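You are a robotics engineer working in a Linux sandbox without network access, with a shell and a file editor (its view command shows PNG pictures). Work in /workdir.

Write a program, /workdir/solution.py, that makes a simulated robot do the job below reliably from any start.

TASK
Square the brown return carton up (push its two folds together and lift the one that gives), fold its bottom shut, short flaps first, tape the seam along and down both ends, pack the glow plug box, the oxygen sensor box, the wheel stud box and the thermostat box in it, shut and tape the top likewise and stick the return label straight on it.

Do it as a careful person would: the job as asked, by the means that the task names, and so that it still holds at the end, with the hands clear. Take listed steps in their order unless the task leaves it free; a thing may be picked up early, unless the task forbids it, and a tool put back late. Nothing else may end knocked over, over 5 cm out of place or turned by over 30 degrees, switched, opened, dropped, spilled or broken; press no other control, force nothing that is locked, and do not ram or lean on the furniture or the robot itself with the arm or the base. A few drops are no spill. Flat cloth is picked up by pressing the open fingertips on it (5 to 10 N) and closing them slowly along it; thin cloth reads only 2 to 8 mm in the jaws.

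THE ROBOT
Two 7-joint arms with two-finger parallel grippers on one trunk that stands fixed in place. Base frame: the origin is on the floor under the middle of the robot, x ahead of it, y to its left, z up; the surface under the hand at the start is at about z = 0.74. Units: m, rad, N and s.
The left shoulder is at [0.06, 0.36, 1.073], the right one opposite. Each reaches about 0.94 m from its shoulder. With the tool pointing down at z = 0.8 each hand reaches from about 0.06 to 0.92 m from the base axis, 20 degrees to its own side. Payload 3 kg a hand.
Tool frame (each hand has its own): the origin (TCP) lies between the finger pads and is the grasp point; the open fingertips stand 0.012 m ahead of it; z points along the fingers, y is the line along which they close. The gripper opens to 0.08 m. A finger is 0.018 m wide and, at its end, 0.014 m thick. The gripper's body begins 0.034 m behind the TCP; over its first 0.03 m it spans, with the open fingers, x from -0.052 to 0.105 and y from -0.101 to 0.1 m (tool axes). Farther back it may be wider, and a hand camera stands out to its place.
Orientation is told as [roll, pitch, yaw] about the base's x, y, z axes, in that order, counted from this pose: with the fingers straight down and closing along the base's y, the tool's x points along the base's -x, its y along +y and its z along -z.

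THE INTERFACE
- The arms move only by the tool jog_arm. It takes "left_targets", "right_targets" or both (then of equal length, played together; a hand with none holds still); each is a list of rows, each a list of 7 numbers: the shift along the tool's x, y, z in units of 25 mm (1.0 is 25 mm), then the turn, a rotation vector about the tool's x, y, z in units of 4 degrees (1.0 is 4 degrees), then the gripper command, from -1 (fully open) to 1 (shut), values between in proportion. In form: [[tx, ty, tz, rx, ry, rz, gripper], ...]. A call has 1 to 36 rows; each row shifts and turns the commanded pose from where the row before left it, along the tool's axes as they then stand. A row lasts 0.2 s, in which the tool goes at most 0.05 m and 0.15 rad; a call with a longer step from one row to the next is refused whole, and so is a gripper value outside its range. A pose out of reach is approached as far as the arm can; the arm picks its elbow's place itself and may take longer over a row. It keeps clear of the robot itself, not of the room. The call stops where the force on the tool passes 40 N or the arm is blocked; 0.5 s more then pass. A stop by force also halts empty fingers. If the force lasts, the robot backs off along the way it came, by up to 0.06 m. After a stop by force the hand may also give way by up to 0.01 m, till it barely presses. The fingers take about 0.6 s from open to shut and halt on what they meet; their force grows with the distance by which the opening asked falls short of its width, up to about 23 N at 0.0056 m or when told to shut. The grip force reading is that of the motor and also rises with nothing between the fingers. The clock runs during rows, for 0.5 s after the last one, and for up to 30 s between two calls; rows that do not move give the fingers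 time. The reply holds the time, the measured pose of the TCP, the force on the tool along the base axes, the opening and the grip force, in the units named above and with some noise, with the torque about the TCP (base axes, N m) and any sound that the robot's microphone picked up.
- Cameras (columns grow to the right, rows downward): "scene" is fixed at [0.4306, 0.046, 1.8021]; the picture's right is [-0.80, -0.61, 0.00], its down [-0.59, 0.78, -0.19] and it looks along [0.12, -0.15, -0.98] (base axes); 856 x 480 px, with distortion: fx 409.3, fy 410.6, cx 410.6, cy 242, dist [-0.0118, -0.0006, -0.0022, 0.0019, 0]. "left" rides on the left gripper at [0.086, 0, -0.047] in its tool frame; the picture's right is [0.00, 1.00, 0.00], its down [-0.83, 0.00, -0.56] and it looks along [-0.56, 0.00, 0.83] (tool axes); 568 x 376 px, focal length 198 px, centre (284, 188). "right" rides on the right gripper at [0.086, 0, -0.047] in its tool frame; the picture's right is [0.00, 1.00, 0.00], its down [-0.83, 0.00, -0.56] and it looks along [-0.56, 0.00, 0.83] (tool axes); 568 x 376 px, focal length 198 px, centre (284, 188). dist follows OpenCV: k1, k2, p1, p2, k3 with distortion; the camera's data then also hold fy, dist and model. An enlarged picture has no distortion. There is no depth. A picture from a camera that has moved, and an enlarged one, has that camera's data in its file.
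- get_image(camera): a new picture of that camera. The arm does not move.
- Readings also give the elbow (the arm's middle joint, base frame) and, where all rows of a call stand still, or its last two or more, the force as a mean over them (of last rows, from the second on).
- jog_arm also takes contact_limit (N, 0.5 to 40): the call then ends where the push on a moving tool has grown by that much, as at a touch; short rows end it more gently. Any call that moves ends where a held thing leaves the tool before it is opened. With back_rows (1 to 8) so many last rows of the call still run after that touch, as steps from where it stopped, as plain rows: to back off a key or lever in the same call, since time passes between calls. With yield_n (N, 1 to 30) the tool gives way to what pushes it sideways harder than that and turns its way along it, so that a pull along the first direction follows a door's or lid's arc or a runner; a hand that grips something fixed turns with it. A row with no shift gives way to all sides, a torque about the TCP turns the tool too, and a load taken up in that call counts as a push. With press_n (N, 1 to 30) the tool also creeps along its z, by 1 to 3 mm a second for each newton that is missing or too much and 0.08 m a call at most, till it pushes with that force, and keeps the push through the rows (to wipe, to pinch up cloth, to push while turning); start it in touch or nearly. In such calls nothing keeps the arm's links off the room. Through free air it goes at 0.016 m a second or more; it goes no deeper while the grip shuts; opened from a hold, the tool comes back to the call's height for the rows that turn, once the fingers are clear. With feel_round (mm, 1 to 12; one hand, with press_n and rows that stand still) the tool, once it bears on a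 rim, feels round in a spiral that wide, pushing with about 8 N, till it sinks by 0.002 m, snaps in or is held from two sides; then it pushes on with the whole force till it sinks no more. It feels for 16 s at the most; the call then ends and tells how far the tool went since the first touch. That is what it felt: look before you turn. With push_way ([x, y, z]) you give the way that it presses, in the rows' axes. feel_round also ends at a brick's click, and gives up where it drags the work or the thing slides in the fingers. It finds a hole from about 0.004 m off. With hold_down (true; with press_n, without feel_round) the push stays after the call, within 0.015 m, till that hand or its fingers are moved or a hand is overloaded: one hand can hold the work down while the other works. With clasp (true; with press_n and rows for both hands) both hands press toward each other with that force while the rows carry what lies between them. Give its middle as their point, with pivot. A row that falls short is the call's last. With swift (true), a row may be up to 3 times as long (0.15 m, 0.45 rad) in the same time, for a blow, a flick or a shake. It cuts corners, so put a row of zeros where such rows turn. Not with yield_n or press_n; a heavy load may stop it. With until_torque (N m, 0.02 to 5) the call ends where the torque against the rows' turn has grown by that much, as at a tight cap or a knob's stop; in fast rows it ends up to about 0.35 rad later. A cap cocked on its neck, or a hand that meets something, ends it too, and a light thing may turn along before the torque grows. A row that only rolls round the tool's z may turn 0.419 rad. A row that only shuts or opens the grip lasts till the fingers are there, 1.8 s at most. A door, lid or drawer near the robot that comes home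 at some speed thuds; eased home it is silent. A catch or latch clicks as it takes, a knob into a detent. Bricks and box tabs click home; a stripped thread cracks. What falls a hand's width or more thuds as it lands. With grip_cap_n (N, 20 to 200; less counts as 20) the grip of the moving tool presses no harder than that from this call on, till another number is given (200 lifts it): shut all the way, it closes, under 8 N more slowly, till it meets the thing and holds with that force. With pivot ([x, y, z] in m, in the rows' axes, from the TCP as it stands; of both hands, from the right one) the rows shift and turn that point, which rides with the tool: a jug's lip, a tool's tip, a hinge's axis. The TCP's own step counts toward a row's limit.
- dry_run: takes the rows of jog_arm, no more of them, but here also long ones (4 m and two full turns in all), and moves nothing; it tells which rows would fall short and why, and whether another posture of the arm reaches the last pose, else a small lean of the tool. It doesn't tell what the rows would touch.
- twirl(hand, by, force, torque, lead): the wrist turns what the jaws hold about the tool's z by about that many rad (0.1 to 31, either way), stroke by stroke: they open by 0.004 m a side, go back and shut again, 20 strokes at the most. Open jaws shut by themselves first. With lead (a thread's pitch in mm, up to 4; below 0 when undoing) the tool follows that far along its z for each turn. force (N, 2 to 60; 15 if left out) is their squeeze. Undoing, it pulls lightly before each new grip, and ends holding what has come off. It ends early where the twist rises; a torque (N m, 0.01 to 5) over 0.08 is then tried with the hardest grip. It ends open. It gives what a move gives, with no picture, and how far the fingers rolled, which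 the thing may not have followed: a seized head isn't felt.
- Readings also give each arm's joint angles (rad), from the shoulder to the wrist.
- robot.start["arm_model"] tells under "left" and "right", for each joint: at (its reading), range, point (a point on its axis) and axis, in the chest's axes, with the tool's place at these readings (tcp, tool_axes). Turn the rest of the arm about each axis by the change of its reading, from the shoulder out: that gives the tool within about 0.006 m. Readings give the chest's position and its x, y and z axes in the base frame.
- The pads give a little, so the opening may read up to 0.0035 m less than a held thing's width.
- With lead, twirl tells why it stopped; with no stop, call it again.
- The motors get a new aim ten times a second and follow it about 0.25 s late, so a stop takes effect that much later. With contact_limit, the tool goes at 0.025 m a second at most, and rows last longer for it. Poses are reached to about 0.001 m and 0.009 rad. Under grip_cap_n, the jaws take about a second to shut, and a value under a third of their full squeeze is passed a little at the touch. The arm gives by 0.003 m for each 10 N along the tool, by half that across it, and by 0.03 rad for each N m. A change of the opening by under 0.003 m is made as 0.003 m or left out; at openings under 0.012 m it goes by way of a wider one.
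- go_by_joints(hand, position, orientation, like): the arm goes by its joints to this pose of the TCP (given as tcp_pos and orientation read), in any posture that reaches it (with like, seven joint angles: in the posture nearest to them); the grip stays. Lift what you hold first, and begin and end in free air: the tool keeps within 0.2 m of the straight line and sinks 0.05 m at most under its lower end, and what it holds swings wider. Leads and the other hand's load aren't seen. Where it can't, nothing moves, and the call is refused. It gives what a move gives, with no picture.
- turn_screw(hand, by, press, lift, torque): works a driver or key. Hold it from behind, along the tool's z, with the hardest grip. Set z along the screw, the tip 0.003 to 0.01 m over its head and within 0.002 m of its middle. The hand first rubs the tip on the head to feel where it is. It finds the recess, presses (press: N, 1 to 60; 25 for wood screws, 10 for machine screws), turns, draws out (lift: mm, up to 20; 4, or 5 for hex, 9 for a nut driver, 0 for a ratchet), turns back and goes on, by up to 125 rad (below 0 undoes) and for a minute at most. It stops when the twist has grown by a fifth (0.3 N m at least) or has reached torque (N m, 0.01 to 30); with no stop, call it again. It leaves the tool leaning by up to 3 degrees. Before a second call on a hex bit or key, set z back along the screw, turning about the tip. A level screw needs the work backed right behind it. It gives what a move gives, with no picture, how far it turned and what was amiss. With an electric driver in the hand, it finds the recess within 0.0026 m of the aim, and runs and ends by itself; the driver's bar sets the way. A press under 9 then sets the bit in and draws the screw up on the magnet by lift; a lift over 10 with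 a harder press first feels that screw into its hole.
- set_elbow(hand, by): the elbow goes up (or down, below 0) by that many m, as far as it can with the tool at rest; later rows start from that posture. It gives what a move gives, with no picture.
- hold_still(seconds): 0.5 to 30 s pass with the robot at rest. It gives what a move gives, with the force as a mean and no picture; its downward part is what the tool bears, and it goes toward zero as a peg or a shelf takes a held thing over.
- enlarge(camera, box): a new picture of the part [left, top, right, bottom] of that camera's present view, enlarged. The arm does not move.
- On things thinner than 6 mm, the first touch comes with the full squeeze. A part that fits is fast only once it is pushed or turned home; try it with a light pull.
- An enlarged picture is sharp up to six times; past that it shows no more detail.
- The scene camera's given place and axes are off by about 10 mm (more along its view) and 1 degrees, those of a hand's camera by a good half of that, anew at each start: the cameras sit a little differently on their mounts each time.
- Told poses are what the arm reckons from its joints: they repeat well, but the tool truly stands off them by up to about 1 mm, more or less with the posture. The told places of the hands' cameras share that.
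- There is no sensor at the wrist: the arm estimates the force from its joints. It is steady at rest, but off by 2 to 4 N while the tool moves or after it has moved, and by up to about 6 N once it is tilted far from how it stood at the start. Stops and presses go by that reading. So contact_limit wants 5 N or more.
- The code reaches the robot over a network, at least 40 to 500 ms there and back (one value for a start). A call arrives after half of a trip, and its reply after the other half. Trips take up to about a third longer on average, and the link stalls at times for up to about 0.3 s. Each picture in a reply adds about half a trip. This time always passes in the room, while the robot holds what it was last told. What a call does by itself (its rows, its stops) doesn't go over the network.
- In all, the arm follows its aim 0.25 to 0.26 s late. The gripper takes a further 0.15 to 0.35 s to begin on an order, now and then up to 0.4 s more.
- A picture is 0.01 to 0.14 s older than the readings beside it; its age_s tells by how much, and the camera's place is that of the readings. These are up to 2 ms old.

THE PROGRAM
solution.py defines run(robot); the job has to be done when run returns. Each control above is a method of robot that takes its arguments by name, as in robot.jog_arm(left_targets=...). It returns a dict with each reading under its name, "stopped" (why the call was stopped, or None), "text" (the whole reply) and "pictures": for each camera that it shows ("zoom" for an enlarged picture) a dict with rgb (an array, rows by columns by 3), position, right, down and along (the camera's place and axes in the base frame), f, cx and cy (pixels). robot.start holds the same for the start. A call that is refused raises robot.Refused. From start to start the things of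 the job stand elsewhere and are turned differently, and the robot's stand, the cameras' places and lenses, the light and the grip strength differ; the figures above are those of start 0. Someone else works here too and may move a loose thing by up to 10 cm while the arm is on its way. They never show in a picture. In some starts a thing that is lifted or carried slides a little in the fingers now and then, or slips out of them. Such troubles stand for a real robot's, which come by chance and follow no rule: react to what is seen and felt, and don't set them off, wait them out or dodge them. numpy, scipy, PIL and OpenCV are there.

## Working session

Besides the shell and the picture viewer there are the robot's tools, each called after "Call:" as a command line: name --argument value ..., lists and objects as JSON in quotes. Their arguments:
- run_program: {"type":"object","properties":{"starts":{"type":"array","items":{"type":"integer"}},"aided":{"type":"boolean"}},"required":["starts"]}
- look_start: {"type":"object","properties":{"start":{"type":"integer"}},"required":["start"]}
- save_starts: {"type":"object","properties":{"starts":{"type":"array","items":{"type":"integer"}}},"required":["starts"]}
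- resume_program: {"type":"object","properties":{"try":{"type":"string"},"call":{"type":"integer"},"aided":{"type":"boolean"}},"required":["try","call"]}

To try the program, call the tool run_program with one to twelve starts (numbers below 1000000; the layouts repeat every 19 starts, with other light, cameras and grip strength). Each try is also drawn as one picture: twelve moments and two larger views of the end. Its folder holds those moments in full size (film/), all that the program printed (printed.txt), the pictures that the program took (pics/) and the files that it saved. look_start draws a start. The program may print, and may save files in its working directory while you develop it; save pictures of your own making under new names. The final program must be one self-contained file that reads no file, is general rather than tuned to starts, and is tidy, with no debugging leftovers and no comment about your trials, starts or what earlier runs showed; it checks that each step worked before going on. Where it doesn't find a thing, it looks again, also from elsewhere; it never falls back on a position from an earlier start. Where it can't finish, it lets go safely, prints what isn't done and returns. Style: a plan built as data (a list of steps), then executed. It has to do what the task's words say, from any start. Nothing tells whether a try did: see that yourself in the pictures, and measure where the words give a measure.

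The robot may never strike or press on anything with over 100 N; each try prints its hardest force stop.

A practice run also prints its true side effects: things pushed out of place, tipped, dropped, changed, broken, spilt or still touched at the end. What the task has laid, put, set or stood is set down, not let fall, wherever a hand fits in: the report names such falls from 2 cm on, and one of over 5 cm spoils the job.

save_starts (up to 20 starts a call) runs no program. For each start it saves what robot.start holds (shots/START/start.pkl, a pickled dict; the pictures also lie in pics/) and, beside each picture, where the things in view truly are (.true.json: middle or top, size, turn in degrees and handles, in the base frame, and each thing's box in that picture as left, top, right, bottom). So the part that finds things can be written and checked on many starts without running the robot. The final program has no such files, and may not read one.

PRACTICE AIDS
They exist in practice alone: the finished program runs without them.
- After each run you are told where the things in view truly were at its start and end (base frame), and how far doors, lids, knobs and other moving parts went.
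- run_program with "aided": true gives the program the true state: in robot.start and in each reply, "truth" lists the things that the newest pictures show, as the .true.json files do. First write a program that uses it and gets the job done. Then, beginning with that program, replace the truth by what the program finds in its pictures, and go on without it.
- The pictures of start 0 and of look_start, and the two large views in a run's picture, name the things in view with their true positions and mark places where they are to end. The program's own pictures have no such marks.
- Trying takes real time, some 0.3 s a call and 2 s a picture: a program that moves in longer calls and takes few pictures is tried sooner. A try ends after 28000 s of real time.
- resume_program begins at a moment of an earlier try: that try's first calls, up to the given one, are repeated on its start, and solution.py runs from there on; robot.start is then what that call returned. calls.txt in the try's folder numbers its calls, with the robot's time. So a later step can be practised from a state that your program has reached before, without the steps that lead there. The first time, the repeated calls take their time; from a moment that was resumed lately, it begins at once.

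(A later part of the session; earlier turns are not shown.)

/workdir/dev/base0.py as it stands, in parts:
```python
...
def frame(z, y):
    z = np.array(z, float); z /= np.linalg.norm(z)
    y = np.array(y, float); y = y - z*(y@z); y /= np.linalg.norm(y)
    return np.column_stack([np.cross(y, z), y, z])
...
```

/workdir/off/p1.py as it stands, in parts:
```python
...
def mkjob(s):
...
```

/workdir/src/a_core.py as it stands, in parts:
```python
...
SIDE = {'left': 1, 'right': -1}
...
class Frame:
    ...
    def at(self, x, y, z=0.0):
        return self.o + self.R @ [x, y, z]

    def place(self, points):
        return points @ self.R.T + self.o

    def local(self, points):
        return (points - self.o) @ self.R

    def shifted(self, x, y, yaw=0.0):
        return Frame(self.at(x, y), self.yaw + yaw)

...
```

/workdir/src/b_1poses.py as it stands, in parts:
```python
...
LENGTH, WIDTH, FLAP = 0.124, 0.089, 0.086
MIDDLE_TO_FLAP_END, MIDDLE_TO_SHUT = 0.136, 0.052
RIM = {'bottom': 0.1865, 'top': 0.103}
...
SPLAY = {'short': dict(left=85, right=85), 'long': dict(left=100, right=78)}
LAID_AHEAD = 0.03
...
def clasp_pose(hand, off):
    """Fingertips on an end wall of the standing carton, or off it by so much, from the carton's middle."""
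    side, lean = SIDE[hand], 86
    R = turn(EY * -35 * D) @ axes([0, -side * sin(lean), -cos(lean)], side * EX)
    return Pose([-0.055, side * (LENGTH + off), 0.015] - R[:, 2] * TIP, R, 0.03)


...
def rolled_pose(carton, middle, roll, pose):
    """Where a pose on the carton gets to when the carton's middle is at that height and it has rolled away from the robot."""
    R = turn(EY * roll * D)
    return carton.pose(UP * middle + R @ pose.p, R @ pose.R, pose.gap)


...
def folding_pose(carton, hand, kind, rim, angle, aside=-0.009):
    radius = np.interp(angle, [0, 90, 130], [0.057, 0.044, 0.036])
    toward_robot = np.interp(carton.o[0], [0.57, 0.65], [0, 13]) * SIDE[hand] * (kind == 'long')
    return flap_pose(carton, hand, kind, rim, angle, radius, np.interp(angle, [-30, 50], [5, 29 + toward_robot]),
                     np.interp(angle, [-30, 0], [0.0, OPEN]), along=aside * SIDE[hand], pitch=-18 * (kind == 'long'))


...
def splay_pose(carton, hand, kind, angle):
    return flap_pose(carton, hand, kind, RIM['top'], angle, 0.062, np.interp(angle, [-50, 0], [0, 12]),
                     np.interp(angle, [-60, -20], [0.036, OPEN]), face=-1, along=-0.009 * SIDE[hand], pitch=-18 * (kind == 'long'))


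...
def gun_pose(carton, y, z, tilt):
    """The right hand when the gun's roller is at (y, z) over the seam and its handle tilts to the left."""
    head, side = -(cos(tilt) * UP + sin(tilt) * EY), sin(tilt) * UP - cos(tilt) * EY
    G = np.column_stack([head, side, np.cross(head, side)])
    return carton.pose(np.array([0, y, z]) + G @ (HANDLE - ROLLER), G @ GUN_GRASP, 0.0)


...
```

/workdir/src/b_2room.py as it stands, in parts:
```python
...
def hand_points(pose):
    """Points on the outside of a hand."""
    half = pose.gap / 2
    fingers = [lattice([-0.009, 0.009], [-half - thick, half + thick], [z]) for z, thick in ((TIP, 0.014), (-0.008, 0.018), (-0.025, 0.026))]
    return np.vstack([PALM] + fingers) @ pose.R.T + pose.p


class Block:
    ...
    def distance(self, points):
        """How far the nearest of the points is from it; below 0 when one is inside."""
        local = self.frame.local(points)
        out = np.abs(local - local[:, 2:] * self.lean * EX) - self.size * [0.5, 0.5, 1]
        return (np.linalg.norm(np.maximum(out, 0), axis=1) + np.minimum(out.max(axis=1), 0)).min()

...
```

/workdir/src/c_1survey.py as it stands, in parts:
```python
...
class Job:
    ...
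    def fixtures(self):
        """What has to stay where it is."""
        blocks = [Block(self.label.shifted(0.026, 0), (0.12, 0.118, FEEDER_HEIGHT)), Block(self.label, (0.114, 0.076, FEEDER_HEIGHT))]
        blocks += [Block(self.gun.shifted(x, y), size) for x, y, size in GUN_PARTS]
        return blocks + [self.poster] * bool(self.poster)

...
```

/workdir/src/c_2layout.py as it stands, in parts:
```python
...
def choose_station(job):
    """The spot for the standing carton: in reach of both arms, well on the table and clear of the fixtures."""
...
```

View /workdir/view/a.png

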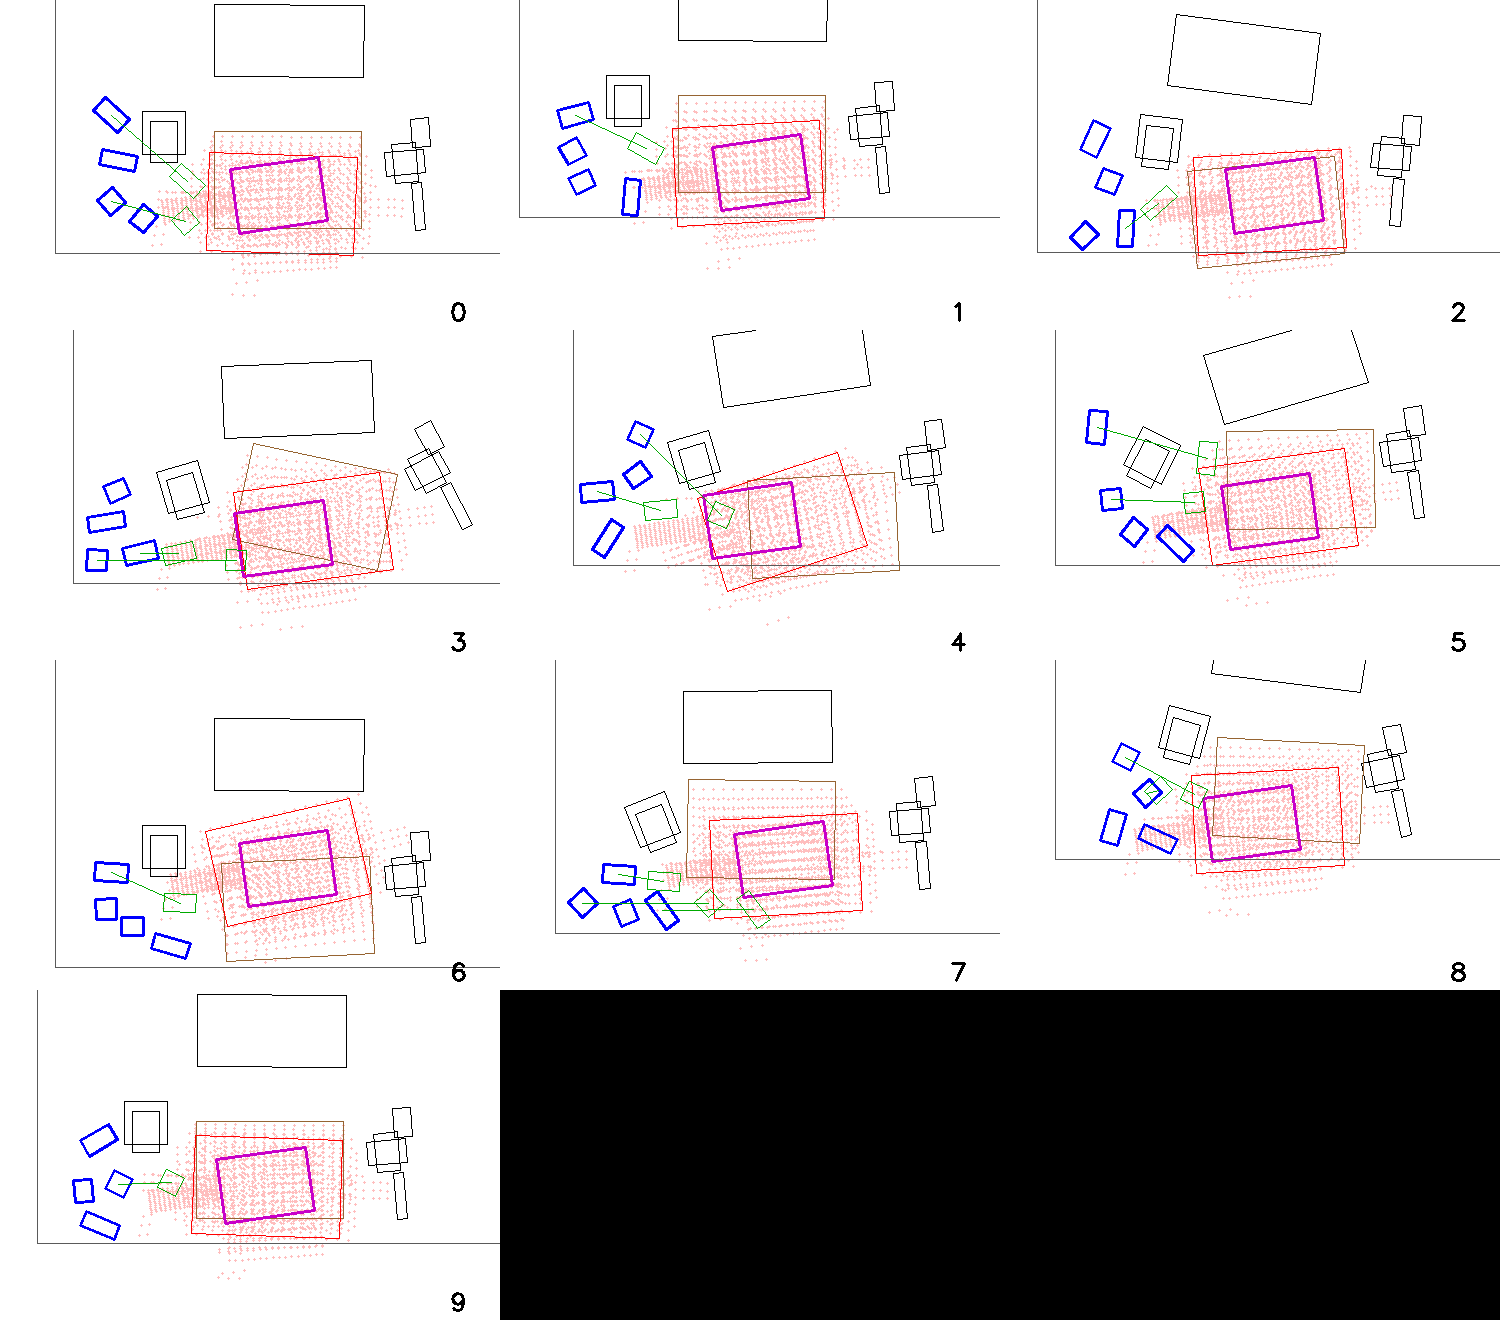

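```bash
cd /workdir/off; cat > p2.py <<'E'
from p1 import *
rim=RIM['top']
G={}
for h in SIDE:
    G['clasp'+h[0]]=[rolled_pose(ORIGIN, MIDDLE_TO_FLAP_END, 0, clasp_pose(h, off)) for off in (0,.04)]
    G['laid'+h[0]]=[rolled_pose(ORIGIN.shifted(LAID_AHEAD, 0), WIDTH + off, 90, clasp_pose(h, off)) for off in (0,.04)]
    for k in SPLAY:
        G['splay'+k[0]+h[0]]=[splay_pose(ORIGIN, h, k, -SPLAY[k][h])]; G['fold'+k[0]+h[0]]=[folding_pose(ORIGIN, h, k, rim, a) for a in (-60,-30,0,30)]
G['gun']=[gun_pose(ORIGIN, LENGTH + y, rim + z, 70) for y, z in ((0.006, -0.045), (0.03, -0.045), (0.07, 0))]
for s in range(19):
    try: j=mkjob(s)
    except KeyError as e: print(s,'missing',e); continue
    st=choose_station(j); o=''
    for k,P in G.items():
        pts=st.place(ORIGIN.local(np.vstack([hand_points(p) for p in P]))); d=[b.distance(pts) for b in j.fixtures()]
        if min(d)<0.02: o+=f' {k}:{np.argmin(d)}={min(d)*1000:.0f}'
    print(s,'front %.2f'%j.front,st.o[:2],'label',j.label.o[:2],'poster',j.poster and j.poster.frame.at(-0.1,0)[:2],o)
E
python3 p2.py
```

```text
0 front 0.40 [ 0.56 -0.23] label [0.7 0.1] poster [ 0.89 -0.25] 
1 front 0.49 [ 0.62 -0.17] label [0.81 0.2 ] poster [ 0.99 -0.15] 
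2 front 0.40 [ 0.56 -0.21] label [0.69 0.11] poster [ 0.84 -0.11] 
3 front 0.40 [ 0.52 -0.24] label [0.64 0.04] poster [ 0.81 -0.28]  laidl:0=3
4 front 0.45 [ 0.57 -0.15] label [0.72 0.  ] poster [ 0.92 -0.27]  laidl:1=6
5 front 0.45 [ 0.59 -0.2 ] label [0.73 0.14] poster [ 0.9  -0.27] 
6 front 0.24 [ 0.52 -0.25] label [0.56 0.1 ] poster [ 0.74 -0.25]  laidl:0=13 claspr:3=13 splaylr:6=3 foldlr:6=-3
7 front 0.34 [ 0.55 -0.24] label [0.63 0.12] poster [ 0.81 -0.17] 
8 front 0.55 [ 0.65 -0.15] label [0.87 0.04] poster [ 1.04 -0.24] 
9 front 0.40 [ 0.56 -0.19] label [0.7  0.14] poster [ 0.89 -0.2 ] 
10 missing 'red tape gun'
11 front 0.35 [ 0.52 -0.2 ] label [0.69 0.08] poster [ 0.78 -0.28]  laidl:0=18 laidr:3=13
12 missing 'red tape gun'
13 missing 'red tape gun'
14 front 0.40 [ 0.55 -0.16] label [0.74 0.14] poster [ 0.92 -0.14] 
15 missing 'brown return carton'
16 missing 'red tape gun'
17 front 0.46 [ 0.58 -0.19] label [0.82 0.01] poster [ 0.96 -0.31] 
18 missing 'red tape gun'
```

```bash
cd /workdir; grep -E "^(long|tape)" runs/070*/log.txt | paste - - - - | cut -c1-200
```

```text
long 5 0.51 .. .. .. .. 	long 5 0.55 .. .. .. .. 	long 5 0.6 .. .. .. .. 	long 5 0.645 .. .. .. .. 
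long 10 0.51 .. .. .. .. 	long 10 0.55 .. .. .. .. 	long 10 0.6 .. .. .. .. 	long 10 0.645 M. .. .. .5 
long 15 0.51 .. .. .. .. 	long 15 0.55 .. .. .. .. 	long 15 0.6 M. .. .. .. 	long 15 0.645 MM .M M5 55 
long 20 0.51 .. .. .. .. 	long 20 0.55 M. .. .. .. 	long 20 0.6 MM M. M. .. 	long 20 0.645 MM MM MM M5 
tape 5 0.51 .. .. .. .. 	tape 5 0.55 .. .. .. .3 	tape 5 0.6 .. .. .. .3 	tape 5 0.645 .. .. .. .3 
tape 10 0.51 .. .. .. .. 	tape 10 0.55 .. .. .. .. 	tape 10 0.6 .. .. .. .. 	tape 10 0.645 .. .. .. .. 
tape 15 0.51 .. .. M. M. 	tape 15 0.55 .. .. .. .. 	tape 15 0.6 .. .. .. .. 	tape 15 0.645 76 .. .. .. 
tape 20 0.51 7. .. M. M. 	tape 20 0.55 76 .. .. M. 	tape 20 0.6 76 7. .. .. 	tape 20 0.645 76 76 .. .. 
```

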